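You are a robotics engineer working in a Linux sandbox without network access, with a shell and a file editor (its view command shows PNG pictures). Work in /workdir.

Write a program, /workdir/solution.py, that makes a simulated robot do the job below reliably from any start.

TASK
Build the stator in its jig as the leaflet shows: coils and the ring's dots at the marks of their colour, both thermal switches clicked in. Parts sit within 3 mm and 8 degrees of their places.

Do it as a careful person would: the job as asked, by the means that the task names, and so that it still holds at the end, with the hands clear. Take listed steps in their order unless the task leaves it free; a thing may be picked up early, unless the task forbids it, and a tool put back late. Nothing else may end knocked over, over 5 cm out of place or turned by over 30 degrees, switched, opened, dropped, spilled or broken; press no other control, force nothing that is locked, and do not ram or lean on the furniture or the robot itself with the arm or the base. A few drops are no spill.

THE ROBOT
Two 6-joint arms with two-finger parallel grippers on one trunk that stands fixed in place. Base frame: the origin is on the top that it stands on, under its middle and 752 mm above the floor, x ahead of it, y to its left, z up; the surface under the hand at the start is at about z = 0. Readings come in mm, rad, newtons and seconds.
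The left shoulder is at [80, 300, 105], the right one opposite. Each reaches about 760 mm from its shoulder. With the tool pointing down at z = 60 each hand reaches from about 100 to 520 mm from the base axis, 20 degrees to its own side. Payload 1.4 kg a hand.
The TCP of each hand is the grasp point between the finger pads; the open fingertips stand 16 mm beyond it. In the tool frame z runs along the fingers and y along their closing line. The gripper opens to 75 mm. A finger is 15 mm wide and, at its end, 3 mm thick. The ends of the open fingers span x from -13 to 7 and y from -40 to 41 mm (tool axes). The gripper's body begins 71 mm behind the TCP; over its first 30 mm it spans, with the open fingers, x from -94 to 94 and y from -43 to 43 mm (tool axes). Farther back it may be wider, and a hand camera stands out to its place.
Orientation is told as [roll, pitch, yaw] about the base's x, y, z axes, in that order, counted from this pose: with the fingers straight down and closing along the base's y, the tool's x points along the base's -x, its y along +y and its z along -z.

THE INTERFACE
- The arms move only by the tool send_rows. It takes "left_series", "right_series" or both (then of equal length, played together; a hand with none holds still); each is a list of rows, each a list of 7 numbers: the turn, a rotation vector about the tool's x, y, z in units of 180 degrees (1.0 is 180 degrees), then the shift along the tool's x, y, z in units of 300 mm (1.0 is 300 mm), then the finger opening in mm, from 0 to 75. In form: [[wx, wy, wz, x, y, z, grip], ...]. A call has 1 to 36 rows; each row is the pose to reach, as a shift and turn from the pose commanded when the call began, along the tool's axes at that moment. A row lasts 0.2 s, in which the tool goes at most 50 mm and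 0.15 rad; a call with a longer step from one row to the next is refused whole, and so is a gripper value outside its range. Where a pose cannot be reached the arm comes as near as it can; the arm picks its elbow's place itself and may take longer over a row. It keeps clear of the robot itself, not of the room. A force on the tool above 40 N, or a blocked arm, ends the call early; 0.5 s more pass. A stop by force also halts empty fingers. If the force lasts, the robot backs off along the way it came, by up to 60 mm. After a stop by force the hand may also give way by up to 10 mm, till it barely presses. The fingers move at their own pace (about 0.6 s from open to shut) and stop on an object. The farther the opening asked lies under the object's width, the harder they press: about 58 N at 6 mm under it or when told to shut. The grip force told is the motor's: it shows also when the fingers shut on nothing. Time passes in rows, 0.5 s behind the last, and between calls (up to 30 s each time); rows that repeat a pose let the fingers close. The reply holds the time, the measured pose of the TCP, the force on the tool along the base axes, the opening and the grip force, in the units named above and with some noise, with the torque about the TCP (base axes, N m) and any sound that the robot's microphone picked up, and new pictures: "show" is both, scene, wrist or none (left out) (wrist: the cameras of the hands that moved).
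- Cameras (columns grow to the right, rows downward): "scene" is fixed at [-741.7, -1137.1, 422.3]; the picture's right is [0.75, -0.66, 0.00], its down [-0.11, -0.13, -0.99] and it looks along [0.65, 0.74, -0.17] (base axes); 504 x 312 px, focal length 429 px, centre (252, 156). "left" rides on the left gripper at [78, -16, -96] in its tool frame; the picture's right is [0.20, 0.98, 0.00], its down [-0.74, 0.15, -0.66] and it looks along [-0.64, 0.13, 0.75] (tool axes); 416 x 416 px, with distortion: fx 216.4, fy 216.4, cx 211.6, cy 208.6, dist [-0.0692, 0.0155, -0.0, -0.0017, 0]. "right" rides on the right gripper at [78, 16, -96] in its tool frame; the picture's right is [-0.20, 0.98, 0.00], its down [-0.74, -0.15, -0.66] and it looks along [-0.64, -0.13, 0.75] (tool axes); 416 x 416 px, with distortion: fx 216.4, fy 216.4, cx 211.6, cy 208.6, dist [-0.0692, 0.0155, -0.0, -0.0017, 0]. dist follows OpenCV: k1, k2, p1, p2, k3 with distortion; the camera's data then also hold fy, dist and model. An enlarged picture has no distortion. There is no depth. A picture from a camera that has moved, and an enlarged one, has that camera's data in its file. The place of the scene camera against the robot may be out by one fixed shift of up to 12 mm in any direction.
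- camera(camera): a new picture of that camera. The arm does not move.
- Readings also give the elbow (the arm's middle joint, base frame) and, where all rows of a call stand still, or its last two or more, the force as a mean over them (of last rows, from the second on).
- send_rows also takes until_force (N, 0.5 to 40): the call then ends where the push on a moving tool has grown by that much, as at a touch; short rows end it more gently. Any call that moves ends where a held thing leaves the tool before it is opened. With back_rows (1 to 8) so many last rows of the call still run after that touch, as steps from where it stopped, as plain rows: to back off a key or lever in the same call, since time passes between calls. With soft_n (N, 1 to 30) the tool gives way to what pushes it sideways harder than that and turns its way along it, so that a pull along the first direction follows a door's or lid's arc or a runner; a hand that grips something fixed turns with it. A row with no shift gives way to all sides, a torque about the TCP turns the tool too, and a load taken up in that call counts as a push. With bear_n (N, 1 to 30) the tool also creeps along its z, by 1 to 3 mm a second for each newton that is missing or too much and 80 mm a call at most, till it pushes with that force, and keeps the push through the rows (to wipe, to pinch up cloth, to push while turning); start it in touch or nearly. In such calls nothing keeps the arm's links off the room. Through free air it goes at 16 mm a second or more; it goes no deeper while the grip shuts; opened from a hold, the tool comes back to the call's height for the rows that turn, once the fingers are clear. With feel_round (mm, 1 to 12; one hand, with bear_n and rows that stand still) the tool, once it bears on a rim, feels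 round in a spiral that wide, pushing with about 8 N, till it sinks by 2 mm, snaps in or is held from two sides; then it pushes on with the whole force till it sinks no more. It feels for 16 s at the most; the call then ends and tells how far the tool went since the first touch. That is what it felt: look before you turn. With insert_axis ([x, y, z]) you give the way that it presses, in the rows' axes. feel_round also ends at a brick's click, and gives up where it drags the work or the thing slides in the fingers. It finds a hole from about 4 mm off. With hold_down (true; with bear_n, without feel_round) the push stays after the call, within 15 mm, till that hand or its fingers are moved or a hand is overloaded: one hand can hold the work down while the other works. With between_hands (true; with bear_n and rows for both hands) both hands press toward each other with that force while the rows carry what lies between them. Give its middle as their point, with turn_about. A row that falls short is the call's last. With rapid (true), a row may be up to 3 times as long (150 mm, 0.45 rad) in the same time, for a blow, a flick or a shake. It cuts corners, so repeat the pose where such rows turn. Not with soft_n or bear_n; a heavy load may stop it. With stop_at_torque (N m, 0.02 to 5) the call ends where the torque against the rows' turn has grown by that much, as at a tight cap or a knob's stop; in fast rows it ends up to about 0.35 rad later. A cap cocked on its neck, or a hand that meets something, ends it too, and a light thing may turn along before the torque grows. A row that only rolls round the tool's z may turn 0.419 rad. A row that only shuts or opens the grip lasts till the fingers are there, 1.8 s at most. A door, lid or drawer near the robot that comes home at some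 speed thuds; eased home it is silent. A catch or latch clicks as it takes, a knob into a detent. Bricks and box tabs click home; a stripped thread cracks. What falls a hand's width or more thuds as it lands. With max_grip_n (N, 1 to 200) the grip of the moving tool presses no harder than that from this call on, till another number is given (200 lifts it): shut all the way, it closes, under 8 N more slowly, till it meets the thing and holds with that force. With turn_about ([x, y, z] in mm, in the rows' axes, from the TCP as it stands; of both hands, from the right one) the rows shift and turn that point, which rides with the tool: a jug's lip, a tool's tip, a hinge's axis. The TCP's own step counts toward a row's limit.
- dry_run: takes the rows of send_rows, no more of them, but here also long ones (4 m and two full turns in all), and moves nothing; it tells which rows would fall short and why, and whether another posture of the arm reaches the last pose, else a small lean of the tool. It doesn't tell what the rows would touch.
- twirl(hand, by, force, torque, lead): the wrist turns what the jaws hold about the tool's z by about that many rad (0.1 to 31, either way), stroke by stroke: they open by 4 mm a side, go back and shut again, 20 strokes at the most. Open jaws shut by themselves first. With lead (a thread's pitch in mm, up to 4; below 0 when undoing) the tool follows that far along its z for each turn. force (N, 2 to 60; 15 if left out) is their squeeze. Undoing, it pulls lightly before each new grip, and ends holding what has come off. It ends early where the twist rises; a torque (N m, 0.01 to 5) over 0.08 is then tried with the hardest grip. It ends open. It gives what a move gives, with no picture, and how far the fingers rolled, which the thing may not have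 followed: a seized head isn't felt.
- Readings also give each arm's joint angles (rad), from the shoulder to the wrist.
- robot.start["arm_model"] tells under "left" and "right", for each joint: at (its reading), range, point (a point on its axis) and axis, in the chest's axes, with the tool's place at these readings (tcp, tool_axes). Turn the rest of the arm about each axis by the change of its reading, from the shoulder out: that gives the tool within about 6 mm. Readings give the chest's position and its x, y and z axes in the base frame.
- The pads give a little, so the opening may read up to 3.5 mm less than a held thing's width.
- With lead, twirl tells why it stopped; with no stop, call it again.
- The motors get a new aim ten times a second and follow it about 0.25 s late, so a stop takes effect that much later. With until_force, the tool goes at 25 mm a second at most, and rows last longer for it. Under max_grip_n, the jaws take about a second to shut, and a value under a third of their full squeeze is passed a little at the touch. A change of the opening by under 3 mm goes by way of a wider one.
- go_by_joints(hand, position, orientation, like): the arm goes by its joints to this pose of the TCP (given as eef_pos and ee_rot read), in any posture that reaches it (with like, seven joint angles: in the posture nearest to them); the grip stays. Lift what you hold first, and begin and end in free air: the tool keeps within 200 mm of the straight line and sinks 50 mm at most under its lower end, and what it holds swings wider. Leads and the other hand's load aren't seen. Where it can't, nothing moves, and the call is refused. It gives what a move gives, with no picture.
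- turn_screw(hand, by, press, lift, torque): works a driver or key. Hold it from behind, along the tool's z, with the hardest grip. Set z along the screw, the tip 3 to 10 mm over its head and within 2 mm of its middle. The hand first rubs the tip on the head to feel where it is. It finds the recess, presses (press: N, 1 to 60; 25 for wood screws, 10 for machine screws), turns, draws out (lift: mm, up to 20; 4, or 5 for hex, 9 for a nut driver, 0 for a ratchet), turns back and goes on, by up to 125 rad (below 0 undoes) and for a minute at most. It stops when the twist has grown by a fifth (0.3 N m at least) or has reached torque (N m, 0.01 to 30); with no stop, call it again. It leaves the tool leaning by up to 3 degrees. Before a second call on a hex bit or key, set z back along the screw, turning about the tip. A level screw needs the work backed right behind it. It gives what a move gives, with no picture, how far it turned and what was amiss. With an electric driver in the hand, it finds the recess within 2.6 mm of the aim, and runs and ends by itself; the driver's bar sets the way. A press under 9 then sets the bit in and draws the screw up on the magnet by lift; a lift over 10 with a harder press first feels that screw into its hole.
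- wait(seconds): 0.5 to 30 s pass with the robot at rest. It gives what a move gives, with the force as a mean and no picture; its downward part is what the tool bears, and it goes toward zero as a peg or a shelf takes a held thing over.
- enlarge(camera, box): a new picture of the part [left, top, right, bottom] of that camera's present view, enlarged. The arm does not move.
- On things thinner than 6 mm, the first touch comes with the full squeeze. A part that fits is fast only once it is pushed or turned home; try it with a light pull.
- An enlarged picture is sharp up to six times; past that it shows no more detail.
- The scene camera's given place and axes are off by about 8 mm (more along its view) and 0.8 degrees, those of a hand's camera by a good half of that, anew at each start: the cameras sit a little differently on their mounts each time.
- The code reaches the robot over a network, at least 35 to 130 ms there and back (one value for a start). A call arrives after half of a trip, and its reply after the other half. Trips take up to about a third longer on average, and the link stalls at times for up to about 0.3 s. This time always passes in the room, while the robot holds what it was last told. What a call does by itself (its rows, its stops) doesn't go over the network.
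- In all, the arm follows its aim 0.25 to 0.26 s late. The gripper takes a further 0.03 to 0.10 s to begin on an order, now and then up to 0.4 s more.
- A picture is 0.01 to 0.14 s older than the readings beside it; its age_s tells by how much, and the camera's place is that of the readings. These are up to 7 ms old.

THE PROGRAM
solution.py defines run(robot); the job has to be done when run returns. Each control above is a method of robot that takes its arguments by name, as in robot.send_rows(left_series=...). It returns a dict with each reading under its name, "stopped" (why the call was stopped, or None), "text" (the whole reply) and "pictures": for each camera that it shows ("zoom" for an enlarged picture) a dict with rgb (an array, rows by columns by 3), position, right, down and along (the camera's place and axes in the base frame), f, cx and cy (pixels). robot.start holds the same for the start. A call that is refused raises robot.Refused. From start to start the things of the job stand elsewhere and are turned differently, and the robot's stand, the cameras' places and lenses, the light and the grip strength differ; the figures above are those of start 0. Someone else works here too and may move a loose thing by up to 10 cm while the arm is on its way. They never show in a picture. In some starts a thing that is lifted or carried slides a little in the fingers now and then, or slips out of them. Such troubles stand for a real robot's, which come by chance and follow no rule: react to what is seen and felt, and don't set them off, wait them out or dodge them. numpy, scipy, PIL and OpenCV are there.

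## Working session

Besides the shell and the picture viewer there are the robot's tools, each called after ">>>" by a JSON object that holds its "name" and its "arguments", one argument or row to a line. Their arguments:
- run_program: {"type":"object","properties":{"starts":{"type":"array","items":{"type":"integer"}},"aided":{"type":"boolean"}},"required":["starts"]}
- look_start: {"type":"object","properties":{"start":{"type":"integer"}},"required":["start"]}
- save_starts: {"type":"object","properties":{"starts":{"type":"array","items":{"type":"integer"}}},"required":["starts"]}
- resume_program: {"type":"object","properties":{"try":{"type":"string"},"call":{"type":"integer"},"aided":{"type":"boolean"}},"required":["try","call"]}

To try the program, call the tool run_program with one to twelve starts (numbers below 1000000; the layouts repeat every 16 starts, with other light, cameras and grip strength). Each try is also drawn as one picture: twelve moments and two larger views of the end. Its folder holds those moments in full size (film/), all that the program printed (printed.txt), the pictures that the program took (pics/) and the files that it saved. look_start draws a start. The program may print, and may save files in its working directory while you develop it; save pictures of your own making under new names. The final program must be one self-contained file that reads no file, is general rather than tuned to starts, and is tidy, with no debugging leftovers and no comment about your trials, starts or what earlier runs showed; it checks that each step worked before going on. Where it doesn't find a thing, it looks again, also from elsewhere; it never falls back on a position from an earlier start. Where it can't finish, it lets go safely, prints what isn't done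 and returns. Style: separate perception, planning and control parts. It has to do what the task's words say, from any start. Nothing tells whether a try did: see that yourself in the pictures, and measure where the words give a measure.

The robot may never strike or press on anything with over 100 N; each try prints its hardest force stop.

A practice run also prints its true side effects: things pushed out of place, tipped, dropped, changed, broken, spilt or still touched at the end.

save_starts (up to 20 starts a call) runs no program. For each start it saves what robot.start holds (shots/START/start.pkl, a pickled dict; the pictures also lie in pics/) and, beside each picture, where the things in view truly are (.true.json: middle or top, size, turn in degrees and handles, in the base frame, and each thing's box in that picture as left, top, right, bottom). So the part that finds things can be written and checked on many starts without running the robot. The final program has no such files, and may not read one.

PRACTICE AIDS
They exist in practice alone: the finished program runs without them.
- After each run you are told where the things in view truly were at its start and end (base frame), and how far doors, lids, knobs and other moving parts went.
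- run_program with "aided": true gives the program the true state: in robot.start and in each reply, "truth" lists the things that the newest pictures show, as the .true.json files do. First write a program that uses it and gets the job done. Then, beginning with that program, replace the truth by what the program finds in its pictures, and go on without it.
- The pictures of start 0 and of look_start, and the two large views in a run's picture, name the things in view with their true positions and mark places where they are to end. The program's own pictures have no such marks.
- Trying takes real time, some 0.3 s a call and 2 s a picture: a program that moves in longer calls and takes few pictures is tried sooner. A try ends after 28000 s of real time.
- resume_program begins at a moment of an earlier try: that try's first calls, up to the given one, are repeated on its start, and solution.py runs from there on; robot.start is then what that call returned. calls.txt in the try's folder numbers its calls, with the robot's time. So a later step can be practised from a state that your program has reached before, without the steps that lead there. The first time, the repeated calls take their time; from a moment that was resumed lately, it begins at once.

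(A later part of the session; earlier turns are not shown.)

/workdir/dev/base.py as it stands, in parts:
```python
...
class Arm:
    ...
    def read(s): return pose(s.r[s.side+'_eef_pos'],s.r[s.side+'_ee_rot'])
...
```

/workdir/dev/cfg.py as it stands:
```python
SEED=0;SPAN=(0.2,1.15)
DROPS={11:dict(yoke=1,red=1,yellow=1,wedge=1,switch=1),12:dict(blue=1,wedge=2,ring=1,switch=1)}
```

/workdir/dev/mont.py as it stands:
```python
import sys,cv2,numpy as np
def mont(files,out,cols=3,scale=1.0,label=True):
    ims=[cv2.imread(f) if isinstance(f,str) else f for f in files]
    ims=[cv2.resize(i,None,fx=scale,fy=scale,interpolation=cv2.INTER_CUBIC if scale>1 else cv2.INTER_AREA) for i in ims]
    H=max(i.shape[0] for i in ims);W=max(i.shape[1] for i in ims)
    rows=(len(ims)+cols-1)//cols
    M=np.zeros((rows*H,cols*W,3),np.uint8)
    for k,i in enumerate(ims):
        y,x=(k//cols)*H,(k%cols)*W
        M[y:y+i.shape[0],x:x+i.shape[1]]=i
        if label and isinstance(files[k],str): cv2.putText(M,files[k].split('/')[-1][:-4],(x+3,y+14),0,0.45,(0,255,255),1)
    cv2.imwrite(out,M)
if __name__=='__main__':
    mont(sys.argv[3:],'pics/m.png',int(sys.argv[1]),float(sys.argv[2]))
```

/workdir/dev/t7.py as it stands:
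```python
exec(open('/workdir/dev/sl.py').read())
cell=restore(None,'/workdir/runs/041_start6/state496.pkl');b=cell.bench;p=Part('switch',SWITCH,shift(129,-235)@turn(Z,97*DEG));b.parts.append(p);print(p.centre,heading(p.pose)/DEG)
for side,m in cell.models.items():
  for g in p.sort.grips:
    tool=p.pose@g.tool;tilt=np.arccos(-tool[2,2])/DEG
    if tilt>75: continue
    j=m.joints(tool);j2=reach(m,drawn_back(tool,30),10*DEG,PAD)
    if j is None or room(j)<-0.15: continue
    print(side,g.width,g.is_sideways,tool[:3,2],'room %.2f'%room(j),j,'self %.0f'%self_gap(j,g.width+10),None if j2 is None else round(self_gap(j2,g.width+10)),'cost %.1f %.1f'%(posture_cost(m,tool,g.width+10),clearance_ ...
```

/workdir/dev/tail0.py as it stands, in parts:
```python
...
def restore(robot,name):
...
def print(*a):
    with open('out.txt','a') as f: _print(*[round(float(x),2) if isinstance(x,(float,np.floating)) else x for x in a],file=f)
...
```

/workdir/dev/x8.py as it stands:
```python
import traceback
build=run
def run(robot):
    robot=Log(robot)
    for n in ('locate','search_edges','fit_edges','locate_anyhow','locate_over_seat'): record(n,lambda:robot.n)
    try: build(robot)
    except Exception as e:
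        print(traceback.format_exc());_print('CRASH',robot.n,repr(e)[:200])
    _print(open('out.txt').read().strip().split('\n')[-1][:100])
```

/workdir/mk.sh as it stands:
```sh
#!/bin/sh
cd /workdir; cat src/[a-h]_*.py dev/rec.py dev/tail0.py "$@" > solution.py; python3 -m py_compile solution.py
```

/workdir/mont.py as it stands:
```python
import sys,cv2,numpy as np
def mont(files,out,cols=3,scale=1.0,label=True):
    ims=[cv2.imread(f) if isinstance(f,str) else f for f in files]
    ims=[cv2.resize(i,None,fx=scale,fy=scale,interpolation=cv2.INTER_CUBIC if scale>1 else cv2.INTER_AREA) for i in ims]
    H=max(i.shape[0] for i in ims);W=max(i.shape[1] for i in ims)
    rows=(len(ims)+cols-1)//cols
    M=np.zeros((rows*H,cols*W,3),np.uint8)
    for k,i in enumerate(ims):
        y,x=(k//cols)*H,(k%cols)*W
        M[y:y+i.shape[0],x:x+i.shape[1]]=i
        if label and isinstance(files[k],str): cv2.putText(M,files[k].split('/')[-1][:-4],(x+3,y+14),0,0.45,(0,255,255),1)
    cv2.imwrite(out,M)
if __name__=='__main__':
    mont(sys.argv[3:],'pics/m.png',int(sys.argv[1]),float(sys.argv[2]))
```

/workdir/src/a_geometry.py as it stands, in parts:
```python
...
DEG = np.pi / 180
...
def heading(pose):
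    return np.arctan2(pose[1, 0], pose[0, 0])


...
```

```bash
cd /workdir && python3 dev/t7.py; cat > /tmp/t.py <<'E'
exec(open('/workdir/dev/sl.py').read())
cell=restore(None,'/workdir/runs/041_start6/state496.pkl');b=cell.bench
for p in b.parts: print(p.kind,p.seated,p.centre,heading(p.pose)/DEG)
E
python3 /tmp/t.py; tail -30 runs/041_start6/out.txt
```

```text
[ 129.  -235.    11.6] 97.0
left 7.9 False [ 0.04 -0.34 -0.94] room 0.40 [ 1.45  1.04  0.62  1.13  1.57 -0.04] self -33 -30 cost inf inf
left 7.9 False [ 0.06 -0.5  -0.87] room 0.85 [ 1.45  0.77  1.15  0.69  1.57 -0.04] self -24 -23 cost inf inf
left 7.9 False [ 0.08 -0.64 -0.77] room 1.20 [ 1.45  0.63  1.48  0.33  1.57 -0.03] self -14 -13 cost inf inf
left 7.9 False [ 0.09 -0.76 -0.64] room 1.31 [ 1.45  0.53  1.74 -0.01  1.57 -0.03] self -8 -2 cost inf inf
left 7.9 False [ 0.11 -0.86 -0.5 ] room 1.11 [ 1.45  0.5   1.95 -0.35  1.57 -0.03] self -13 9 cost inf inf
left 7.9 True [ 0.09 -0.7  -0.71] room 1.39 [ 1.45  0.56  1.65  0.15  1.57 -0.03] self -8 -5 cost inf inf
left 7.9 True [ 0.09 -0.76 -0.64] room 1.29 [ 1.45  0.52  1.77 -0.02  1.57 -0.03] self -10 1 cost inf inf
left 7.9 True [ 0.1  -0.81 -0.57] room 1.18 [ 1.45  0.5   1.87 -0.19  1.57 -0.03] self -12 7 cost inf inf
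left 7.9 True [ 0.11 -0.86 -0.5 ] room 1.09 [ 1.45  0.49  1.97 -0.37  1.57 -0.03] self -13 10 cost inf inf
left 7.9 True [ 0.11 -0.9  -0.42] room 0.99 [ 1.45  0.49  2.05 -0.54  1.58 -0.03] self -14 9 cost inf inf
left 7.9 True [ 0.11 -0.93 -0.34] room 0.81 [ 1.45  0.51  2.12 -0.72  1.58 -0.02] self -14 7 cost inf inf
right 7.9 False [ 0.  0. -1.] room 0.43 [ 1.05 -0.54  2.59  1.11  1.59 -0.65] self -15 -12 cost inf 0.0
right 7.9 False [-0.02  0.17 -0.98] room 0.41 [ 0.87 -0.71  2.64  1.12  1.46 -0.82] self -25 -22 cost inf 0.0
right 7.9 False [ 0.02 -0.17 -0.98] room 0.41 [ 1.17 -0.35  2.54  1.12  1.68 -0.53] self -12 -2 cost inf 0.0
right 7.9 False [-0.04  0.34 -0.94] room 0.38 [ 0.6  -0.83  2.68  1.16  1.28 -1.07] self -32 -31 cost inf 0.0
right 7.9 False [ 0.04 -0.34 -0.94] room 0.38 [ 1.25 -0.15  2.47  1.15  1.74 -0.43] self -10 3 cost inf 0.0
right 7.9 False [-0.06  0.5  -0.87] room 0.29 [ 0.24 -0.84  2.7   1.25  1.07 -1.43] self -33 -38 cost inf 0.0
right 7.9 False [ 0.06 -0.5  -0.87] room 0.34 [ 1.3   0.05  2.4   1.2   1.79 -0.35] self -8 3 cost inf 0.0
right 7.9 False [-0.08  0.64 -0.77] room 0.16 [-0.13 -0.7   2.71  1.37  0.93 -1.9 ] self -38 None cost inf 0.0
right 7.9 False [ 0.08 -0.64 -0.77] room 0.29 [ 1.34  0.24  2.33  1.25  1.83 -0.29] self -3 3 cost inf 0.0
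right 7.9 False [ 0.  0. -1.] room 0.24 [ 0.31 -0.81  2.69  1.3   1.6   1.75] self -53 -46 cost inf 0.0
right 7.9 False [ 0.02 -0.17 -0.98] room -0.05 [ 0.65 -0.72  2.64  1.33  1.75  2.11] self -48 None cost inf 0.0
right 7.9 False [-0.02  0.17 -0.98] room 0.26 [-0.07 -0.79  2.72  1.28  1.43  1.37] self -54 -51 cost inf 0.0
right 7.9 False [-0.04  0.34 -0.94] room 0.29 [-0.38 -0.64  2.75  1.25  1.3   1.04] self -49 -53 cost inf 0.0
right 7.9 False [-0.06  0.5  -0.87] room 0.29 [-0.59 -0.42  2.76  1.2   1.22  0.78] self -41 -50 cost inf 0.0
right 7.9 False [-0.08  0.64 -0.77] room 0.30 [-0.73 -0.16  2.75  1.15  1.17  0.59] self -31 -45 cost inf 0.0
right 15.8 False [ 0.  0. -1.] room -0.03 [ 1.18 -0.89  2.7   1.35  1.59 -2.09] self -64 -60 cost inf 0.0
right 15.8 False [ 0.17  0.02 -0.98] room 0.19 [ 1.64 -0.95  2.75  1.34  1.77 -1.63] self -66 -62 cost inf 0.0
right 15.8 False [ 0.34  0.04 -0.94] room 0.20 [ 2.09 -0.84  2.79  1.34  1.92 -1.16] self -61 -64 cost inf 0.0
right 15.8 False [ 0.5   0.06 -0.87] room 0.23 [ 2.39 -0.61  2.82  1.28  2.   -0.81] self -61 -62 cost inf 0.0
right 15.8 False [ 0.64  0.08 -0.77] room 0.22 [ 2.57 -0.31  2.83  1.2   2.04 -0.58] self -75 -58 cost inf 0.0
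right 15.8 False [ 0.  0. -1.] room 0.44 [ 0.57 -0.5   2.58  1.09  1.6   0.45] self 1 3 cost inf 0.0
right 15.8 False [ 0.17  0.02 -0.98] room 0.41 [ 0.69 -0.71  2.64  1.09  1.69  0.56] self -10 -7 cost inf 0.0
right 15.8 False [-0.17 -0.02 -0.98] room 0.42 [ 0.49 -0.29  2.51  1.12  1.53  0.36] self 12 13 cost 1.2 0.0
right 15.8 False [ 0.34  0.04 -0.94] room 0.36 [ 0.9  -0.9   2.69  1.12  1.84  0.75] self -20 -16 cost inf 0.0
right 15.8 False [-0.34 -0.04 -0.94] room 0.37 [ 0.44 -0.09  2.44  1.16  1.49  0.29] self 16 21 cost 1.4 0.0
right 15.8 False [ 0.5   0.06 -0.87] room 0.32 [ 1.24 -1.02  2.73  1.2   2.06  1.06] self -30 -20 cost inf 0.0
right 15.8 False [-0.5  -0.06 -0.87] room 0.32 [0.41 0.11 2.36 1.22 1.46 0.24] self 19 22 cost 1.9 0.0
right 15.8 False [ 0.64  0.08 -0.77] room 0.18 [ 1.72 -0.94  2.76  1.35  2.3   1.6 ] self -36 -25 cost inf 0.0
right 15.8 False [-0.64 -0.08 -0.77] room 0.26 [0.38 0.29 2.28 1.28 1.44 0.19] self 23 23 cost 2.7 0.0
right 15.8 True [ 0.7   0.09 -0.71] room 0.24 [ 2.65 -0.12  2.82  1.14  2.03 -0.46] self -76 -55 cost inf inf
right 15.8 True [ 0.76  0.09 -0.64] room 0.25 [ 2.69  0.04  2.8   1.1   2.04 -0.4 ] self -74 -62 cost inf inf
right 15.8 True [ 0.81  0.1  -0.57] room 0.27 [ 2.72  0.19  2.78  1.07  2.05 -0.33] self -72 -69 cost inf inf
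right 15.8 True [ 0.86  0.11 -0.5 ] room 0.28 [ 2.74  0.34  2.76  1.04  2.06 -0.28] self -72 -72 cost inf inf
right 15.8 True [ 0.9   0.11 -0.42] room 0.26 [ 2.76  0.48  2.73  1.03  2.07 -0.23] self -72 -72 cost inf inf
right 15.8 True [ 0.93  0.11 -0.34] room 0.25 [ 2.77  0.61  2.69  1.03  2.08 -0.18] self -72 -72 cost inf inf
right 15.8 True [ 0.7   0.09 -0.71] room 0.03 [ 2.03 -0.77  2.77  1.47  2.33  2.03] self -40 None cost inf 0.0
right 15.8 True [-0.7  -0.09 -0.71] room 0.22 [0.37 0.41 2.22 1.32 1.43 0.17] self 26 26 cost inf inf
right 15.8 True [-0.76 -0.09 -0.64] room 0.18 [0.36 0.49 2.19 1.35 1.42 0.15] self 28 26 cost inf inf
right 15.8 True [-0.81 -0.1  -0.57] room 0.14 [0.36 0.58 2.15 1.39 1.41 0.13] self 29 25 cost inf inf
right 15.8 True [-0.86 -0.11 -0.5 ] room 0.10 [0.35 0.67 2.11 1.43 1.41 0.11] self 30 22 cost inf inf
right 15.8 True [-0.9  -0.11 -0.42] room 0.06 [0.35 0.75 2.08 1.47 1.4  0.09] self 30 None cost inf inf
right 15.8 True [-0.93 -0.11 -0.34] room 0.02 [0.35 0.83 2.05 1.51 1.39 0.07] self 30 None cost inf inf
right 7.9 True [-0.09  0.7  -0.71] room -0.12 [-0.33 -0.55  2.72  1.42  0.91 -2.18] self -42 None cost inf 0.0
right 7.9 True [ 0.09 -0.7  -0.71] room 0.26 [ 1.36  0.35  2.28  1.28  1.84 -0.25] self 1 5 cost inf inf
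right 7.9 True [ 0.09 -0.76 -0.64] room 0.22 [ 1.37  0.44  2.25  1.31  1.85 -0.22] self 3 6 cost inf inf
right 7.9 True [ 0.1  -0.81 -0.57] room 0.19 [ 1.38  0.53  2.21  1.35  1.86 -0.2 ] self 5 6 cost inf inf
right 7.9 True [ 0.11 -0.86 -0.5 ] room 0.15 [ 1.39  0.62  2.18  1.39  1.87 -0.17] self 7 7 cost inf inf
right 7.9 True [ 0.11 -0.9  -0.42] room 0.11 [ 1.39  0.71  2.15  1.42  1.88 -0.14] self 7 5 cost inf inf
right 7.9 True [ 0.11 -0.93 -0.34] room 0.07 [ 1.39  0.79  2.11  1.46  1.89 -0.12] self 6 None cost inf inf
right 7.9 True [-0.09  0.7  -0.71] room 0.32 [-0.79  0.    2.73  1.12  1.17  0.5 ] self -25 -44 cost inf inf
right 7.9 True [-0.09  0.76 -0.64] room 0.34 [-0.83  0.14  2.71  1.1   1.15  0.43] self -27 -44 cost inf inf
right 7.9 True [-0.1   0.81 -0.57] room 0.36 [-0.85  0.27  2.69  1.09  1.14  0.37] self -32 -42 cost inf inf
right 7.9 True [-0.11  0.86 -0.5 ] room 0.39 [-0.87  0.4   2.66  1.08  1.12  0.32] self -33 -39 cost inf inf
right 7.9 True [-0.11  0.9  -0.42] room 0.42 [-0.89  0.53  2.63  1.09  1.11  0.27] self -32 -34 cost inf inf
right 7.9 True [-0.11  0.93 -0.34] room 0.44 [-0.9   0.65  2.6   1.09  1.1   0.22] self -32 -29 cost inf inf
ring True [333.49 -57.62  72.  ] 90.57800294045278
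wedge True [318.05 -85.51  36.7 ] 60.474862359142186
wedge True [302.09 -58.46  36.7 ] 0.5666637055314679
wedge True [317.55 -31.34  36.7 ] 120.67206092829353
wedge True [349.47 -85.35  36.7 ] -59.830799829027264
wedge True [348.87 -30.81  36.7 ] 60.683022948990136
wedge True [364.95 -57.98  36.7 ] 0.2076559803579372
switch True [305.49 -57.91  87.6 ] 90.5780029404528
red True [333.47 -26.14  39.5 ] 90.34530173822003
red True [333.88 -90.54  39.5 ] -89.66645617528597
yellow True [361.73 -74.26  39.5 ] -29.62193879072083
yoke True [333.71 -58.24  31.  ] -29.626048318802756
yellow True [305.75 -42.33  39.5 ] 150.40546210335353
blue True [305.84 -74.59  39.5 ] -149.45912451253457
blue True [361.23 -41.92  39.5 ] 30.402010153119637
 examine switch [ 129.65 -234.8    12.  ] 0.81 (array([ 128.98, -235.1 ,   11.51]), array([-0.,  0.,  1.]), np.float64(97.4526055440471)) 518
switch: there is no way to carry it
Traceback (most recent call last):
  File "solution.py", line 2250, in assemble
    carry(cell, kind)
    ~~~~~^^^^^^^^^^^^
  File "solution.py", line 2220, in carry
    raise Failure('there is no way to carry it')
<run_path>.Failure: there is no way to carry it

During handling of the above exception, another exception occurred:

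Traceback (most recent call last):
  File "solution.py", line 2405, in run
    try: build(robot)
         ~~~~~^^^^^^^
  File "solution.py", line 2278, in run
    assemble(cell)
    ~~~~~~~~^^^^^^
  File "solution.py", line 2253, in assemble
    MISHAP(cell, kind, failure)  #dbg
    ~~~~~~^^^^^^^^^^^^^^^^^^^^^
  File "solution.py", line 2399, in MISHAP
    else: _M(cell,kind,f)
          ~~^^^^^^^^^^^^^
  File "solution.py", line 2375, in MISHAP
    if _BAD>2: raise SystemError('dev abort')
               ^^^^^^^^^^^^^^^^^^^^^^^^^^^^^^
SystemError: dev abort
```

```bash
cd /workdir && rm -rf src_041 && cp -r src src_041 && ./mk.sh dev/cfg.py dev/x13.py dev/x8.py
```

```text
(no output)
```

>>> {"name": "run_program", "arguments": {
  "starts": [14,6,7,8,15]
}}

```text
start 14: the program ran to its end; ended at 1241 s after 525 calls; force stops 0; side effects: none; picture: runs/042_start14/film.png
truly, at the start (base frame, mm): stator yoke middle [341.0, -19.0, 14.0], turned -39.0 degrees; red coil middle [306.0, -192.0, 32.0], turned 160.0 degrees; slot wedge middle [587.0, -233.0, 33.0], turned 45.0 degrees; slot wedge middle [612.0, -259.0, 33.0], turned 45.0 degrees; blue coil middle [148.0, -121.0, 32.0], turned -46.0 degrees; slot wedge middle [638.0, -284.0, 33.0], turned 45.0 degrees; red coil middle [313.0, 148.0, 32.0], turned 155.0 degrees; slot wedge middle [663.0, -310.0, 33.0], turned 45.0 degrees; yellow coil middle [271.0, -132.0, 32.0], turned 117.0 degrees; slot wedge middle [689.0, -335.0, 33.0], turned 45.0 degrees; blue coil middle [58.0, -137.0, 32.0], turned 22.0 degrees; slot wedge middle [714.0, -361.0, 33.0], turned 45.0 degrees; link ring middle [425.0, -351.0, 12.0], turned -83.0 degrees; thermal switch middle [475.0, -440.0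, 12.0], turned -148.0 degrees; thermal switch middle [389.0, -488.0, 12.0], turned 26.0 degrees; wire spool middle [424.0, 382.0, 50.0], turned -80.0 degrees
truly, at the end (base frame, mm): stator yoke middle [417.0, -163.0, 31.0], turned -45.0 degrees; red coil middle [440.0, -186.0, 40.0], turned -44.0 degrees; slot wedge middle [394.0, -186.0, 37.0], turned 45.0 degrees; yellow coil middle [386.0, -171.0, 40.0], turned -165.0 degrees; blue coil middle [408.0, -194.0, 40.0], turned -103.0 degrees; slot wedge middle [448.0, -170.0, 37.0], turned -15.0 degrees; red coil middle [394.0, -141.0, 40.0], turned 134.0 degrees; yellow coil middle [449.0, -154.0, 40.0], turned 15.0 degrees; slot wedge middle [425.0, -193.0, 37.0], turned 107.0 degrees; blue coil middle [425.0, -131.0, 40.0], turned 75.0 degrees; slot wedge middle [439.0, -140.0, 37.0], turned 46.0 degrees; link ring middle [417.0, -162.0, 72.0], turned -44.0 degrees; thermal switch middle [437.0, -142.0, 88.0], turned 136.0 degrees; thermal switch middle [398.0, -182.0, 88.0], turned 134.0 degrees; wire spool middle [304.0, 460.0, 50.0], turned -25.0 degrees; leaflet middle [589.0, 81.0, 133.0], turned -46.0 degrees
the stator is built

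start 6: the program ran to its end; ended at 1369 s after 572 calls; force stops 0; side effects: none; picture: runs/042_start6/film.png
truly, at the start (base frame, mm): stator yoke middle [397.0, 98.0, 14.0], turned 77.0 degrees; red coil middle [171.0, -34.0, 32.0], turned -41.0 degrees; slot wedge middle [400.0, -230.0, 33.0], turned 0.0 degrees; yellow coil middle [300.0, 385.0, 32.0], turned 108.0 degrees; slot wedge middle [400.0, -266.0, 33.0], turned 0.0 degrees; blue coil middle [228.0, 248.0, 32.0], turned 2.0 degrees; slot wedge middle [400.0, -302.0, 33.0], turned 0.0 degrees; red coil middle [230.0, 98.0, 32.0], turned -60.0 degrees; slot wedge middle [400.0, -338.0, 33.0], turned 0.0 degrees; yellow coil middle [293.0, 189.0, 32.0], turned 20.0 degrees; slot wedge middle [400.0, -374.0, 33.0], turned 0.0 degrees; blue coil middle [293.0, 315.0, 32.0], turned 157.0 degrees; slot wedge middle [400.0, -410.0, 33.0], turned 0.0 degrees; link ring middle [291.0, -186.0, 12.0], turned -136.0 degrees; thermal switch middle [349.0, -400.0, 12.0], turned -164.0 degrees; leaflet middle [624.0, -126.0, 133.0], turned -98.0 degrees
truly, at the end (base frame, mm): stator yoke middle [330.0, -59.0, 31.0], turned 30.0 degrees; red coil middle [330.0, -27.0, 40.0], turned 90.0 degrees; slot wedge middle [362.0, -60.0, 37.0], turned 0.0 degrees; yellow coil middle [302.0, -43.0, 40.0], turned 150.0 degrees; slot wedge middle [346.0, -32.0, 37.0], turned 60.0 degrees; blue coil middle [302.0, -75.0, 40.0], turned -150.0 degrees; red coil middle [330.0, -92.0, 40.0], turned -90.0 degrees; slot wedge middle [314.0, -31.0, 37.0], turned 121.0 degrees; yellow coil middle [358.0, -75.0, 40.0], turned -30.0 degrees; blue coil middle [358.0, -43.0, 40.0], turned 30.0 degrees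; link ring middle [330.0, -58.0, 72.0], turned -88.0 degrees; thermal switch middle [358.0, -57.0, 88.0], turned -91.0 degrees; thermal switch middle [302.0, -59.0, 88.0], turned -88.0 degrees
the stator is built

start 7: the program ran to its end; ended at 1338 s after 565 calls; force stops 0; side effects: none; picture: runs/042_start7/film.png
truly, at the start (base frame, mm): stator yoke middle [304.0, 209.0, 14.0], turned 6.0 degrees; red coil middle [187.0, 79.0, 32.0], turned -44.0 degrees; slot wedge middle [400.0, -130.0, 33.0], turned 0.0 degrees; yellow coil middle [415.0, 297.0, 32.0], turned 92.0 degrees; slot wedge middle [400.0, -166.0, 33.0], turned 0.0 degrees; blue coil middle [230.0, 352.0, 32.0], turned -30.0 degrees; slot wedge middle [400.0, -202.0, 33.0], turned 0.0 degrees; red coil middle [407.0, 402.0, 32.0], turned -24.0 degrees; slot wedge middle [400.0, -238.0, 33.0], turned 0.0 degrees; yellow coil middle [296.0, 343.0, 32.0], turned 137.0 degrees; slot wedge middle [400.0, -274.0, 33.0], turned 0.0 degrees; blue coil middle [151.0, 512.0, 32.0], turned -3.0 degrees; slot wedge middle [400.0, -310.0, 33.0], turned 0.0 degrees; link ring middle [272.0, -113.0, 12.0], turned 83.0 degrees; wire spool middle [700.0, -420.0, 50.0], turned -82.0 degrees; wire spool middle [720.0, 420.0, 50.0], turned -125.0 degrees
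truly, at the end (base frame, mm): stator yoke middle [330.0, 41.0, 31.0], turned -30.0 degrees; red coil middle [331.0, 73.0, 40.0], turned 90.0 degrees; slot wedge middle [346.0, 68.0, 37.0], turned 60.0 degrees; yellow coil middle [358.0, 24.0, 40.0], turned -30.0 degrees; blue coil middle [359.0, 56.0, 40.0], turned 30.0 degrees; slot wedge middle [315.0, 68.0, 37.0], turned 120.0 degrees; yellow coil middle [302.0, 57.0, 40.0], turned 150.0 degrees; slot wedge middle [362.0, 40.0, 37.0], turned 0.0 degrees; link ring middle [331.0, 41.0, 72.0], turned 89.0 degrees; thermal switch middle [359.0, 40.0, 88.0], turned 90.0 degrees
247 blue stopped in row 9 (left hand): the held thing left the tool; the commanded pose is now the  [('l', array([286., 304., 161.]))]
the stator is built

start 8: the program ran to its end; ended at 1526 s after 654 calls; force stops 0; side effects: none; picture: runs/042_start8/film.png
truly, at the start (base frame, mm): stator yoke middle [410.0, 110.0, 14.0], turned 170.0 degrees; red coil middle [206.0, 61.0, 32.0], turned 36.0 degrees; slot wedge middle [400.0, -230.0, 33.0], turned 0.0 degrees; yellow coil middle [357.0, 308.0, 32.0], turned 134.0 degrees; slot wedge middle [400.0, -266.0, 33.0], turned 0.0 degrees; blue coil middle [280.0, 258.0, 32.0], turned 103.0 degrees; slot wedge middle [400.0, -302.0, 33.0], turned 0.0 degrees; red coil middle [457.0, 259.0, 32.0], turned -47.0 degrees; slot wedge middle [400.0, -338.0, 33.0], turned 0.0 degrees; yellow coil middle [196.0, 122.0, 32.0], turned 130.0 degrees; slot wedge middle [400.0, -374.0, 33.0], turned 0.0 degrees; blue coil middle [378.0, 409.0, 32.0], turned 164.0 degrees; slot wedge middle [400.0, -410.0, 33.0], turned 0.0 degrees; thermal switch middle [315.0, -253.0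, 12.0], turned -142.0 degrees; thermal switch middle [211.0, -316.0, 12.0], turned -41.0 degrees; leaflet middle [624.0, -96.0, 133.0], turned -98.0 degrees
truly, at the end (base frame, mm): stator yoke middle [330.0, -60.0, 31.0], turned 150.0 degrees; yellow coil middle [302.0, -44.0, 40.0], turned 150.0 degrees; blue coil middle [302.0, -76.0, 40.0], turned -150.0 degrees; red coil middle [329.0, -92.0, 40.0], turned -90.0 degrees; link ring middle [329.0, -60.0, 72.0], turned 88.0 degrees; thermal switch middle [301.0, -59.0, 88.0], turned -90.0 degrees; thermal switch middle [452.0, -77.0, 4.0], turned -90.0 degrees; wire spool middle [700.0, -520.0, 50.0], turned -82.0 degrees; leaflet middle [624.0, -96.0, 133.0], turned -98.0 degrees
465 ring no grip [('r', array([ 222., -196.,   59.]))]
573 switch it is not in its seat [('l', array([350., -49., 154.]))]
579 switch there is no way to carry it [('l', array([448.,  27., 129.]))]
585 switch there is no way to carry it [('l', array([448.,  27., 132.]))]
654 switch it is nowhere to be seen [('r', array([ 477., -414.,  153.]))]
CRASH 654 SystemError('dev abort')
SystemError: dev abort

start 15: the program ran to its end; ended at 1253 s after 542 calls; force stops 0; side effects: none; picture: runs/042_start15/film.png
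truly, at the start (base frame, mm): stator yoke middle [347.0, 201.0, 14.0], turned -81.0 degrees; red coil middle [235.0, 98.0, 32.0], turned -162.0 degrees; slot wedge middle [400.0, -130.0, 33.0], turned 0.0 degrees; yellow coil middle [293.0, 407.0, 32.0], turned 9.0 degrees; slot wedge middle [400.0, -166.0, 33.0], turned 0.0 degrees; blue coil middle [286.0, 334.0, 32.0], turned 134.0 degrees; slot wedge middle [400.0, -202.0, 33.0], turned 0.0 degrees; red coil middle [406.0, 382.0, 32.0], turned -14.0 degrees; slot wedge middle [400.0, -238.0, 33.0], turned 0.0 degrees; yellow coil middle [91.0, 91.0, 32.0], turned 100.0 degrees; slot wedge middle [400.0, -274.0, 33.0], turned 0.0 degrees; blue coil middle [168.0, 373.0, 32.0], turned -163.0 degrees; slot wedge middle [400.0, -310.0, 33.0], turned 0.0 degrees; thermal switch middle [298.0, -119.0, 12.0], turned -16.0 degrees; thermal switch middle [176.0, -196.0, 12.0], turned 174.0 degrees; wire spool middle [700.0, -420.0, 50.0], turned -82.0 degrees
truly, at the end (base frame, mm): stator yoke middle [330.0, 40.0, 31.0], turned -150.0 degrees; red coil middle [330.0, 73.0, 40.0], turned 91.0 degrees; yellow coil middle [358.0, 24.0, 40.0], turned -30.0 degrees; slot wedge middle [316.0, 67.0, 37.0], turned 121.0 degrees; blue coil middle [359.0, 56.0, 40.0], turned 31.0 degrees; red coil middle [330.0, 8.0, 40.0], turned -90.0 degrees; yellow coil middle [302.0, 56.0, 40.0], turned 150.0 degrees; slot wedge middle [299.0, 40.0, 37.0], turned 0.0 degrees; blue coil middle [302.0, 24.0, 40.0], turned -149.0 degrees; link ring middle [331.0, 39.0, 72.0], turned 89.0 degrees; thermal switch middle [303.0, 40.0, 88.0], turned 88.0 degrees
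the stator is built
```

```bash
cd /workdir; awk '/^# .* done ring/{f=1} f' runs/042_start8/out.txt | cut -c1-220 | head -150
```

```text
# 500 done ring 123 1114
== switch right 0.82 True 0 [ 305.95 -251.12   11.56] [ 0.  0. -1.] 7.9 500
 inspect 0.8 [ 0.18 -0.04  0.1   0.01  0.01  0.42]
 inspect 0.81 [-0.24 -0.21 -0.16  0.04  0.01 -0.02]
 inspect 0.82 [ 0.09 -0.14  0.01  0.02 -0.02  0.03]
 at grip [-0.7   0.79 -1.04  0.11 -0.07 -0.03]
   slips 22.4 0.44 0.65 [-0.5  0.   0. ] SLID
   fit 0.76 [-0.1   0.05 -0.57 -0.15 -0.01  0.  ]
 hold [-0.8   0.05 -1.61 -0.15 -0.08  0.  ] width 7.0
   world 1.0 [-0.73 -0.61 -0.04  0.03 -0.04 -0.09]
   guide 0.82 [ 0.36 -0.01 -0.21  0.    0.   -0.04]
  offset True [-1.16  1.03 13.02] [-0.06 -0.    0.26] [-0.3, 0.0, -1.0]
   slips 22.4 0.58 0.58 [0. 0. 0.] 
   fit 0.69 [-0.   -0.02 -0.1  -0.05 -0.    0.01]
 hold [-0.8   0.03 -1.71 -0.2  -0.08  0.01] width 7.0
   world 1.0 [ 1.08  0.74  0.25  0.01 -0.03  0.25]
   guide 0.85 [-0.03  0.12 -0.15  0.    0.    0.03]
  offset True [-3.67 -0.94 10.51] [-6.7   5.08 -0.42] [0.6, 0.6, 0.5]
   world 1.0 [-0.19 -0.18  0.11  0.01 -0.02 -0.06]
   guide 0.87 [-0.   -0.07 -0.17  0.    0.    0.  ]
  offset True [-1.85  1.04 10.28] [-6.54  5.05 -0.04] [-0.3, 0.1, -0.4]
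  offset False [-1.9  -1.29  6.91] [-6.68  4.91 -0.12] [-0.3, 0.3, 3.1]
   world 1.0 [ 0.16 -0.23  0.1   0.01 -0.04  0.06]
   guide 0.85 [-0.02  0.01 -0.21  0.    0.   -0.  ]
  offset True [-2.51 -0.66  6.88] [-6.69  4.99 -0.23] [-0.3, 0.3, 3.1]
  offset False [1.23 0.48 1.79] [-6.11  4.27 -0.41] [-1.3, -1.1, -0.6]
  offset False [1.23 0.48 1.79] [-6.11  4.27 -0.41] [-1.3, -1.1, -0.6]
TEXT 521 ['heard: snap'] ['heard']
   world 0.97 [-0.18  0.39  0.32 -0.01  0.    0.09]
 seated 0.85 [-0.58  0.83  1.04  0.32  0.25  0.67] [0.72 0.86]
# 528 done switch 126 1179
== switch right 1.29 True 0 [ 202.8  -314.52   11.1 ] [-0.17  0.   -0.98] 7.9 528
 inspect 0.89 [ 0.82 -0.43 -0.52  0.05 -0.03 -0.05]
 inspect 0.87 [ 0.18  0.11 -0.31  0.06 -0.    0.07]
 inspect 0.8 [-0.2  -0.07  0.11  0.02  0.02  0.1 ]
 at grip [-0.14 -0.42 -0.54 -0.07 -0.02 -0.1 ]
   slips 22.4 0.49 0.49 [0. 0. 0.] 
   fit 0.57 [-0.26 -0.37 -0.29  0.17  0.01 -0.02]
 hold [-0.4  -0.37 -0.83  0.17 -0.01 -0.02] width 7.1
   world 1.0 [ 0.34 -0.47  0.51  0.02 -0.12 -0.05]
   guide 0.78 [-0.78  0.69 -0.1  -0.   -0.   -1.64]
  offset True [-0.28 -0.47 28.54] [-0.04 -0.18  1.57] [2.5, 2.0, 1.0]
   slips 21.4 0.53 0.71 [0. 1. 0.] SLID
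   fit 0.69 [ 0.55  0.17  0.52  0.06 -0.    0.02]
 hold [ 0.14 -0.2  -0.31  0.23 -0.01  0.  ] width 7.1
   world 1.0 [ 0.61  0.08  0.09 -0.   -0.06  0.03]
   guide 0.74 [ 0.01 -0.04 -0.13  0.   -0.    0.01]
  offset True [-0.48 -2.54 11.26] [-6.98  4.95 -0.25] [-1.1, -0.9, -1.0]
  offset False [-0.64 -1.93  5.85] [-7.12  4.85 -0.32] [0.3, -1.1, 2.1]
  offset False [-0.64 -1.93  5.85] [-7.12  4.85 -0.32] [0.3, -1.1, 2.1]
  offset False [-1.26 -3.    3.63] [-0.31  0.34  0.04] [-0.3, 0.4, 21.3]
  offset False [ 0.59 -3.73  1.35] [-0.62  0.47 -0.2 ] [-1.6, -0.9, 24.4]
  offset False [ 1.51 -4.15 -2.74] [-1.29  0.08 -0.3 ] [0.1, -1.1, 27.5]
  offset False [ 1.51 -4.15 -2.74] [-1.29  0.08 -0.3 ] [0.1, -1.1, 27.5]
  offset False [ 1.51 -4.15 -2.74] [-1.29  0.08 -0.3 ] [0.1, -1.1, 27.5]
   world 1.0 [ 0.72  0.16  0.03  0.06 -0.07  0.13]
 seated 0.09 [ 0.12  0.56 -0.88 -0.09 -0.04 -0.43] [-0.59  0.86]
   world 1.0 [ 0.15 -0.3  -0.06 -0.08  0.01 -0.04]
 seated 0.13 [-0.2   0.16  4.33 -0.35 -0.14  1.24] [-0.73  0.95]
   world 1.0 [ 0.61 -0.14  0.1   0.05 -0.13  0.  ]
 seated 0.08 [ 0.08  0.61  2.01  0.   -0.21  1.26] [-0.62  0.91]
   world 1.0 [ 0.11 -0.85  0.69 -0.1  -0.11  0.04]
 seated 0.2 [ 0.5  -0.21  1.19 -0.2   0.17 -0.02] [-0.76  0.85]
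   world 0.97 [-1.15  1.05 -0.06  0.    0.06 -0.16]
 seated 0.07 [ 0.07  0.15 -0.02  0.41  0.06  0.81] [-0.8   0.79]
   world 1.0 [-0.04  0.14  0.22 -0.08 -0.03 -0.01]
 seated 0.11 [ 0.3   0.09  0.73 -0.15 -0.17  0.56] [-0.63  0.81]
   world 1.0 [-0.55  0.2   0.46 -0.03  0.06 -0.01]
 seated 0.12 [-0.04 -0.31  1.07 -0.01  0.11  0.11] [-0.6   0.85]
switch: it is not in its seat
 examine switch [444.52 -71.05  12.  ] 0.49 (array([441.85, -74.6 ,   4.12]), array([-0., -1., -0.]), np.float64(-89.2835872060677)) 579
switch: there is no way to carry it
 examine switch [444.66 -70.87  12.  ] 0.55 (array([441.64, -74.89,   3.84]), array([ 0., -1., -0.]), np.float64(-89.1066530451931)) 585
switch: there is no way to carry it
 examine switch [444.96 -71.35  12.  ] 0.07 (array([432.74, -79.59,   5.85]), array([-1.  , -0.09, -0.01]), np.float64(-98.963848181411)) 591
switch: it is nowhere to be seen
Traceback (most recent call last):
  File "solution.py", line 2261, in assemble
    cell.search(kind)
    ~~~~~~~~~~~^^^^^^
  File "solution.py", line 1911, in search
    raise Failure('it is nowhere to be seen')
<run_path>.Failure: it is nowhere to be seen

During handling of the above exception, another exception occurred:

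Traceback (most recent call last):
  File "solution.py", line 2418, in run
    try: build(robot)
         ~~~~~^^^^^^^
  File "solution.py", line 2291, in run
    assemble(cell)
    ~~~~~~~~^^^^^^
  File "solution.py", line 2266, in assemble
    MISHAP(cell, kind, failure)  #dbg
    ~~~~~~^^^^^^^^^^^^^^^^^^^^^
  File "solution.py", line 2412, in MISHAP
    else: _M(cell,kind,f)
          ~~^^^^^^^^^^^^^
  File "solution.py", line 2388, in MISHAP
    if _BAD>2: raise SystemError('dev abort')
               ^^^^^^^^^^^^^^^^^^^^^^^^^^^^^^
SystemError: dev abort
```

View /workdir/runs/042_start8/film.png

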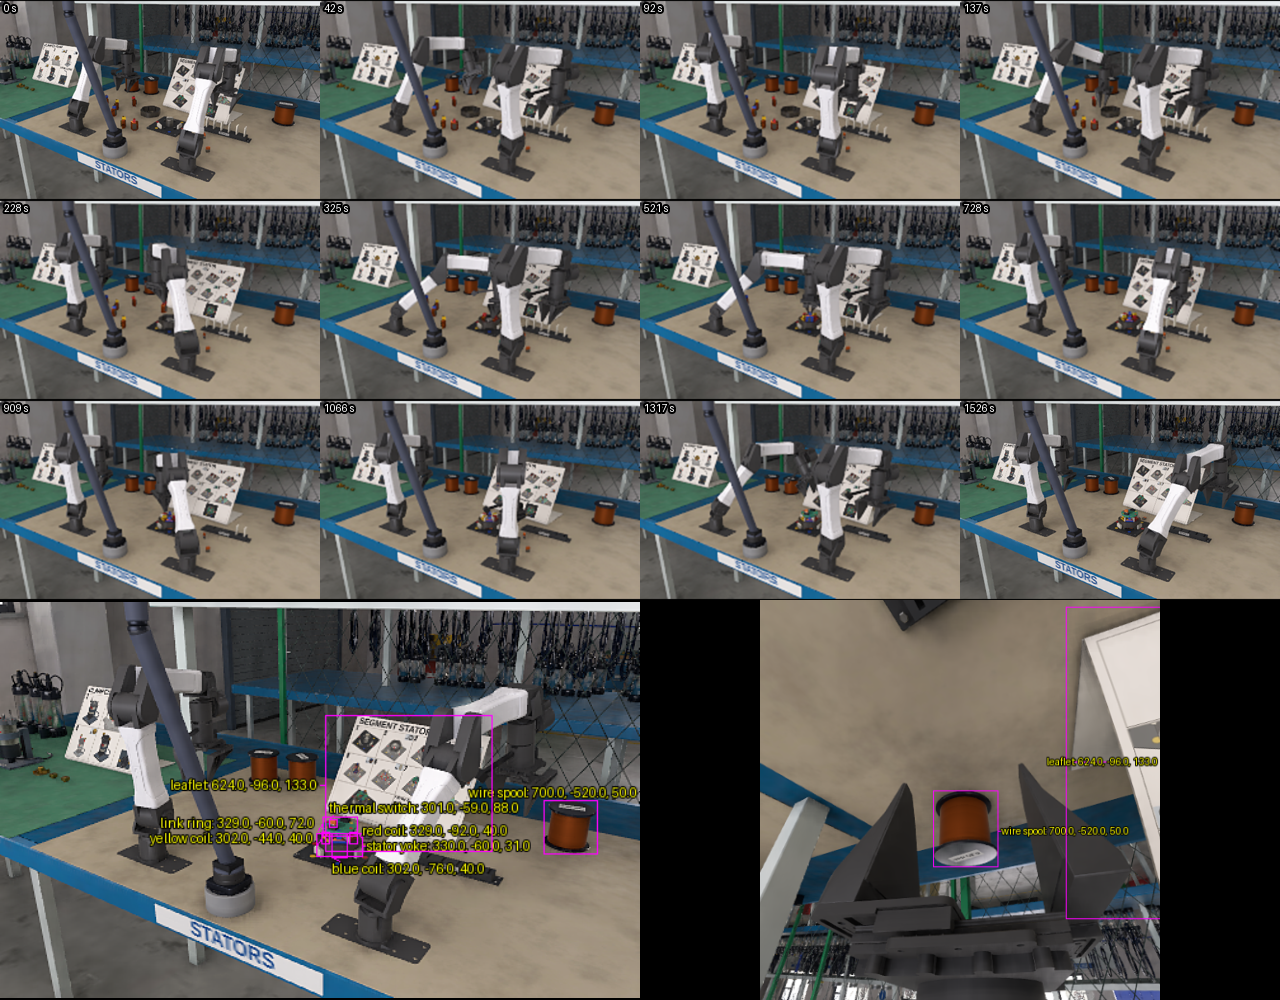

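```bash
cd /workdir && cat dev/show.py; sed -n '536,560p' runs/042_start8/calls.txt | cut -c1-150; ls runs/042_start8/pics | tail -130 | tr '\n' ' '; grep -n -B22 -A28 "ring: no grip" runs/042_start8/out.txt | cut -c1-200
```

```text
exec(open('/workdir/dev/sl.py').read())
run=sys.argv[1];calls=eval(sys.argv[2]);cols=int(sys.argv[3]) if len(sys.argv)>3 else 3;ims=[]
for name,n,a,k,r in records('/workdir/runs/'+run):
    if n in calls and name in('fit_edges','search_edges'):
        picture,origin,movers,others=a[0][0] if name=='fit_edges' else a[0]
        try: ims.append(ov(picture,[(b,origin@r[0]@p) for b,p in movers]+others,len(movers),'%d %.2f'%(n,r[-1])))
        except Exception as e: ims.append(np.clip(picture.rgb[:400,:400,::-1],0,255).astype(np.uint8))
mont(ims[:12],'/workdir/pics/m.png',cols,float(sys.argv[4]) if len(sys.argv)>4 else 1)
536 1242.3 s send_rows
537 1242.3 s enlarge
538 1250.3 s send_rows
539 1252.5 s send_rows
540 1252.5 s enlarge
541 1252.8 s enlarge
542 1258.5 s send_rows
543 1258.6 s enlarge
544 1260.5 s send_rows
545 1265.5 s send_rows
546 1267.9 s send_rows
547 1270.2 s send_rows
548 1272.6 s send_rows
549 1273.8 s send_rows
550 1275.9 s send_rows
551 1281.5 s send_rows
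552 1282.8 s send_rows
553 1282.9 s enlarge
554 1283.0 s enlarge
555 1285.5 s send_rows
556 1285.5 s enlarge
557 1285.6 s enlarge
558 1288.1 s send_rows
559 1288.1 s enlarge
560 1288.2 s enlarge
571_zoom.json 571_zoom.png 573_zoom.json 573_zoom.png 576_zoom.json 576_zoom.png 584_zoom.json 584_zoom.png 585_zoom.json 585_zoom.png 587_zoom.json 587_zoom.png 589_zoom.json 589_zoom.png 591_zoom.json 591_zoom.png 594_zoom.json 594_zoom.png 598_zoom.json 598_zoom.png 599_zoom.json 599_zoom.png 601_zoom.json 601_zoom.png 611_zoom.json 611_zoom.png 612_zoom.json 612_zoom.png 614_zoom.json 614_zoom.png 615_zoom.json 615_zoom.png 617_zoom.json 617_zoom.png 618_zoom.json 618_zoom.png 620_zoom.json 620_zoom.png 621_zoom.json 621_zoom.png 624_zoom.json 624_zoom.png 625_zoom.json 625_zoom.png 627_zoom.json 627_zoom.png 628_zoom.json 628_zoom.png 630_zoom.json 630_zoom.png 631_zoom.json 631_zoom.png 633_left.json 633_left.png 635_zoom.json 635_zoom.png 638_zoom.json 638_zoom.png 640_left.json 640_left.png 642_zoom.json 642_zoom.png 644_zoom.json 644_zoom.png 647_left.json 647_left.png 649_zoom.json 649_zoom.png 651_zoom.json 651_zoom.png 653_left.json 653_left.png 655_left.json 655_left.png 658_right.json 658_right.png 660_right.json 660_right.png 662_right.json 662_right.png 664_right.json 664_right.png 666_right.json 666_right.png 668_right.json 668_right.png 670_right.json 670_right.png 672_right.json 672_right.png 674_right.json 674_right.png 676_right.json 676_right.png 679_left.json 679_left.png 681_left.json 681_left.png 684_left.json 684_left.png 686_left.json 686_left.png 688_left.json 688_left.png 690_left.json 690_left.png 692_left.json 692_left.png 694_left.json 694_left.png 696_left.json 696_left.png 698_left.json 698_left.png 700_left.json 700_left.png 703_right.json 703_right.png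 705_right.json 705_right.png 707_right.json 707_right.png 709_right.json 709_right.png 711_right.json 711_right.png 713_right.json 713_right.png 715_right.json 715_right.png 393-   world 1.0 [ 0.39 -0.39 -0.06 -0.02 -0.03 -0.02]
394-   guide 0.86 [ 0.07  0.04 -0.29  0.    0.    0.16]
395-  offset True [ 0.35 -0.28 61.81] [-0.19 -0.   -0.21] [-0.6, 0.5, -0.7]
396-  offset False [-4.6   0.7  54.54] [ 0.12  1.01 -0.05] [0.4, 0.4, 1.6]
397-  offset False [-4.6   0.7  54.54] [ 0.12  1.01 -0.05] [0.4, 0.4, 1.6]
398-  offset False [ 0.6  -0.56 41.12] [-0.09 -0.29 -0.07] [-0.6, -0.2, 0.7]
399-  offset False [ 0.6  -0.56 41.12] [-0.09 -0.29 -0.07] [-0.6, -0.2, 0.7]
400-  offset False [ 0.29 -0.39 26.87] [-0.38 -0.02  0.12] [0.2, 0.0, -0.9]
401-  offset False [ 0.29 -0.39 26.87] [-0.38 -0.02  0.12] [0.2, 0.0, -0.9]
402-  offset False [ 0.78 -0.8  13.23] [ 0.06 -0.15 -0.15] [-0.3, 0.4, -0.7]
403-  offset False [ 0.78 -0.8  13.23] [ 0.06 -0.15 -0.15] [-0.3, 0.4, -0.7]
404-  offset False [-0.09  0.18 -0.5 ] [ 0.17 -0.18  0.11] [0.0, 0.9, 3.9]
405-  offset False [-0.09  0.18 -0.5 ] [ 0.17 -0.18  0.11] [0.0, 0.9, 3.9]
406-   world 0.99 [-0.56 -0.75 -0.09  0.04 -0.05 -0.2 ]
407- seated 0.96 [-0.32 -0.31 -0.11  0.03 -0.06  0.4 ] [0.46 0.65]
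408-# 455 done wedge 115 1009
409-== ring right 0.66 True 0 [ 209.53 -220.67   11.64] [-0.  0. -1.] 14.8 455
410- inspect 0.78 [-0.07  0.02 -0.39 -0.02  0.   -0.04]
411- inspect 0.8 [ 0.15  0.15 -0.16 -0.02 -0.01 -0.03]
412- inspect 0.8 [-0.11  0.14  0.28 -0.04  0.    0.16]
413- at grip [ 0.73  0.2  -0.84 -0.11 -0.07 -0.13]
414- width 24.0
415:ring: no grip
416-== ring right 0.73 True 0 [ 209.51 -220.36   11.73] [ 0. -0. -1.] 22.8 465
417- inspect 0.79 [ 0.34 -0.1  -0.35  0.05 -0.05 -0.21]
418- inspect 0.8 [ 0.2  -0.43 -0.35  0.06 -0.04 -0.1 ]
419- inspect 0.79 [ 0.08  0.34  0.09  0.07 -0.05  0.2 ]
420- at grip [-0.6   0.77  0.04 -0.08  0.01 -0.41]
421-   slips 132.9 0.76 0.76 [0. 0. 0.] 
422-   fit 0.87 [-0.39  0.04 -0.23  0.08 -0.02 -0.45]
423- hold [-1.    0.05 -0.18  0.08 -0.01 -0.45] width 22.1
424-   world 1.0 [-0.19 -0.56  0.11 -0.02  0.01 -0.11]
425-   guide 0.79 [ 0.02 -0.31 -0.24  0.   -0.    0.09]
426-  offset True [-0.01 -0.19 16.01] [0.1  0.03 0.01] [0.8, 0.3, 0.5]
427-   slips 138.2 0.42 0.42 [0. 0. 0.] 
428-   fit 0.43 [ 0.35 -0.09  0.28 -0.01  0.02  0.01]
429- hold [-1.    0.05 -0.18  0.08 -0.01 -0.45] width 22.1
430-   world 1.0 [-0.71 -0.24  0.08 -0.02  0.11 -0.04]
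431-   guide 0.83 [ 0.06 -0.07 -0.19  0.   -0.    0.03]
432-  offset True [-1.19 -0.08  8.35] [0.09 0.22 0.03] [-2.3, -1.4, -1.8]
433-  offset False [0.7  0.44 4.81] [-0.03 -0.01  0.29] [0.7, -0.1, 2.8]
434-   world 1.0 [ 1.62  1.02  0.11 -0.01  0.01  0.17]
435-   guide 0.83 [-0.08  0.14 -0.19  0.   -0.    0.12]
436-  offset True [-0.86 -0.51  4.88] [-0.05  0.08 -0.07] [0.7, -0.1, 2.8]
437-  offset False [-1.64 -1.77  4.75] [-0.11 -0.02 -0.35] [0.0, 0.7, 4.3]
438-  offset False [-1.38 -1.99  4.49] [-0.23 -0.02 -0.36] [0.5, 0.7, 4.4]
439-  offset False [-1.25 -1.84  4.38] [-0.23 -0.13 -0.36] [0.6, 0.4, 4.2]
440-  offset False [-0.88 -1.56  4.14] [-0.11 -0.07 -0.22] [-0.7, -1.8, 3.2]
441-  offset False [ 0.23 -1.12  3.76] [ 0.   -0.3  -0.23] [1.6, -1.3, 3.5]
442-  offset False [ 0.44 -1.16  3.78] [-0.05 -0.41 -0.07] [0.9, -0.7, 3.0]
443-  offset False [ 0.75 -0.84  3.44] [-0.   -0.53 -0.21] [1.2, -1.1, 3.2]
```

```bash
cd /workdir && python3 dev/show.py 042_start8 "[459,463,521,523,527,528,537,540,541,543,553,554]" 4 0.8; sed -n '443,470p' runs/042_start8/out.txt | cut -c1-200
```

```text
  offset False [ 0.75 -0.84  3.44] [-0.   -0.53 -0.21] [1.2, -1.1, 3.2]
  offset False [ 0.76 -0.73  3.34] [-0.   -0.53 -0.13] [0.3, -3.0, 2.5]
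  offset False [ 1.15 -0.7   3.41] [ 0.06 -0.58 -0.01] [0.6, -3.5, 2.7]
  offset False [ 1.38 -0.6   3.5 ] [ 0.06 -0.7  -0.07] [2.1, -2.3, 3.1]
  offset False [ 1.38 -0.6   3.5 ] [ 0.06 -0.7  -0.07] [2.1, -2.3, 3.1]
  offset False [-1.07 -2.42  1.98] [-0.67 -0.07  0.01] [0.1, 0.8, 5.4]
  offset False [-1.07 -2.42  1.98] [-0.67 -0.07  0.01] [0.1, 0.8, 5.4]
   world 1.0 [ 0.2   0.44  0.41 -0.03  0.06  0.08]
 seated 0.84 [ 0.33 -0.02 -0.36  0.11  0.1  -0.07] [0.83 0.89]
# 500 done ring 123 1114
== switch right 0.82 True 0 [ 305.95 -251.12   11.56] [ 0.  0. -1.] 7.9 500
 inspect 0.8 [ 0.18 -0.04  0.1   0.01  0.01  0.42]
 inspect 0.81 [-0.24 -0.21 -0.16  0.04  0.01 -0.02]
 inspect 0.82 [ 0.09 -0.14  0.01  0.02 -0.02  0.03]
 at grip [-0.7   0.79 -1.04  0.11 -0.07 -0.03]
   slips 22.4 0.44 0.65 [-0.5  0.   0. ] SLID
   fit 0.76 [-0.1   0.05 -0.57 -0.15 -0.01  0.  ]
 hold [-0.8   0.05 -1.61 -0.15 -0.08  0.  ] width 7.0
   world 1.0 [-0.73 -0.61 -0.04  0.03 -0.04 -0.09]
   guide 0.82 [ 0.36 -0.01 -0.21  0.    0.   -0.04]
  offset True [-1.16  1.03 13.02] [-0.06 -0.    0.26] [-0.3, 0.0, -1.0]
   slips 22.4 0.58 0.58 [0. 0. 0.] 
   fit 0.69 [-0.   -0.02 -0.1  -0.05 -0.    0.01]
 hold [-0.8   0.03 -1.71 -0.2  -0.08  0.01] width 7.0
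   world 1.0 [ 1.08  0.74  0.25  0.01 -0.03  0.25]
   guide 0.85 [-0.03  0.12 -0.15  0.    0.    0.03]
  offset True [-3.67 -0.94 10.51] [-6.7   5.08 -0.42] [0.6, 0.6, 0.5]
   world 1.0 [-0.19 -0.18  0.11  0.01 -0.02 -0.06]
```

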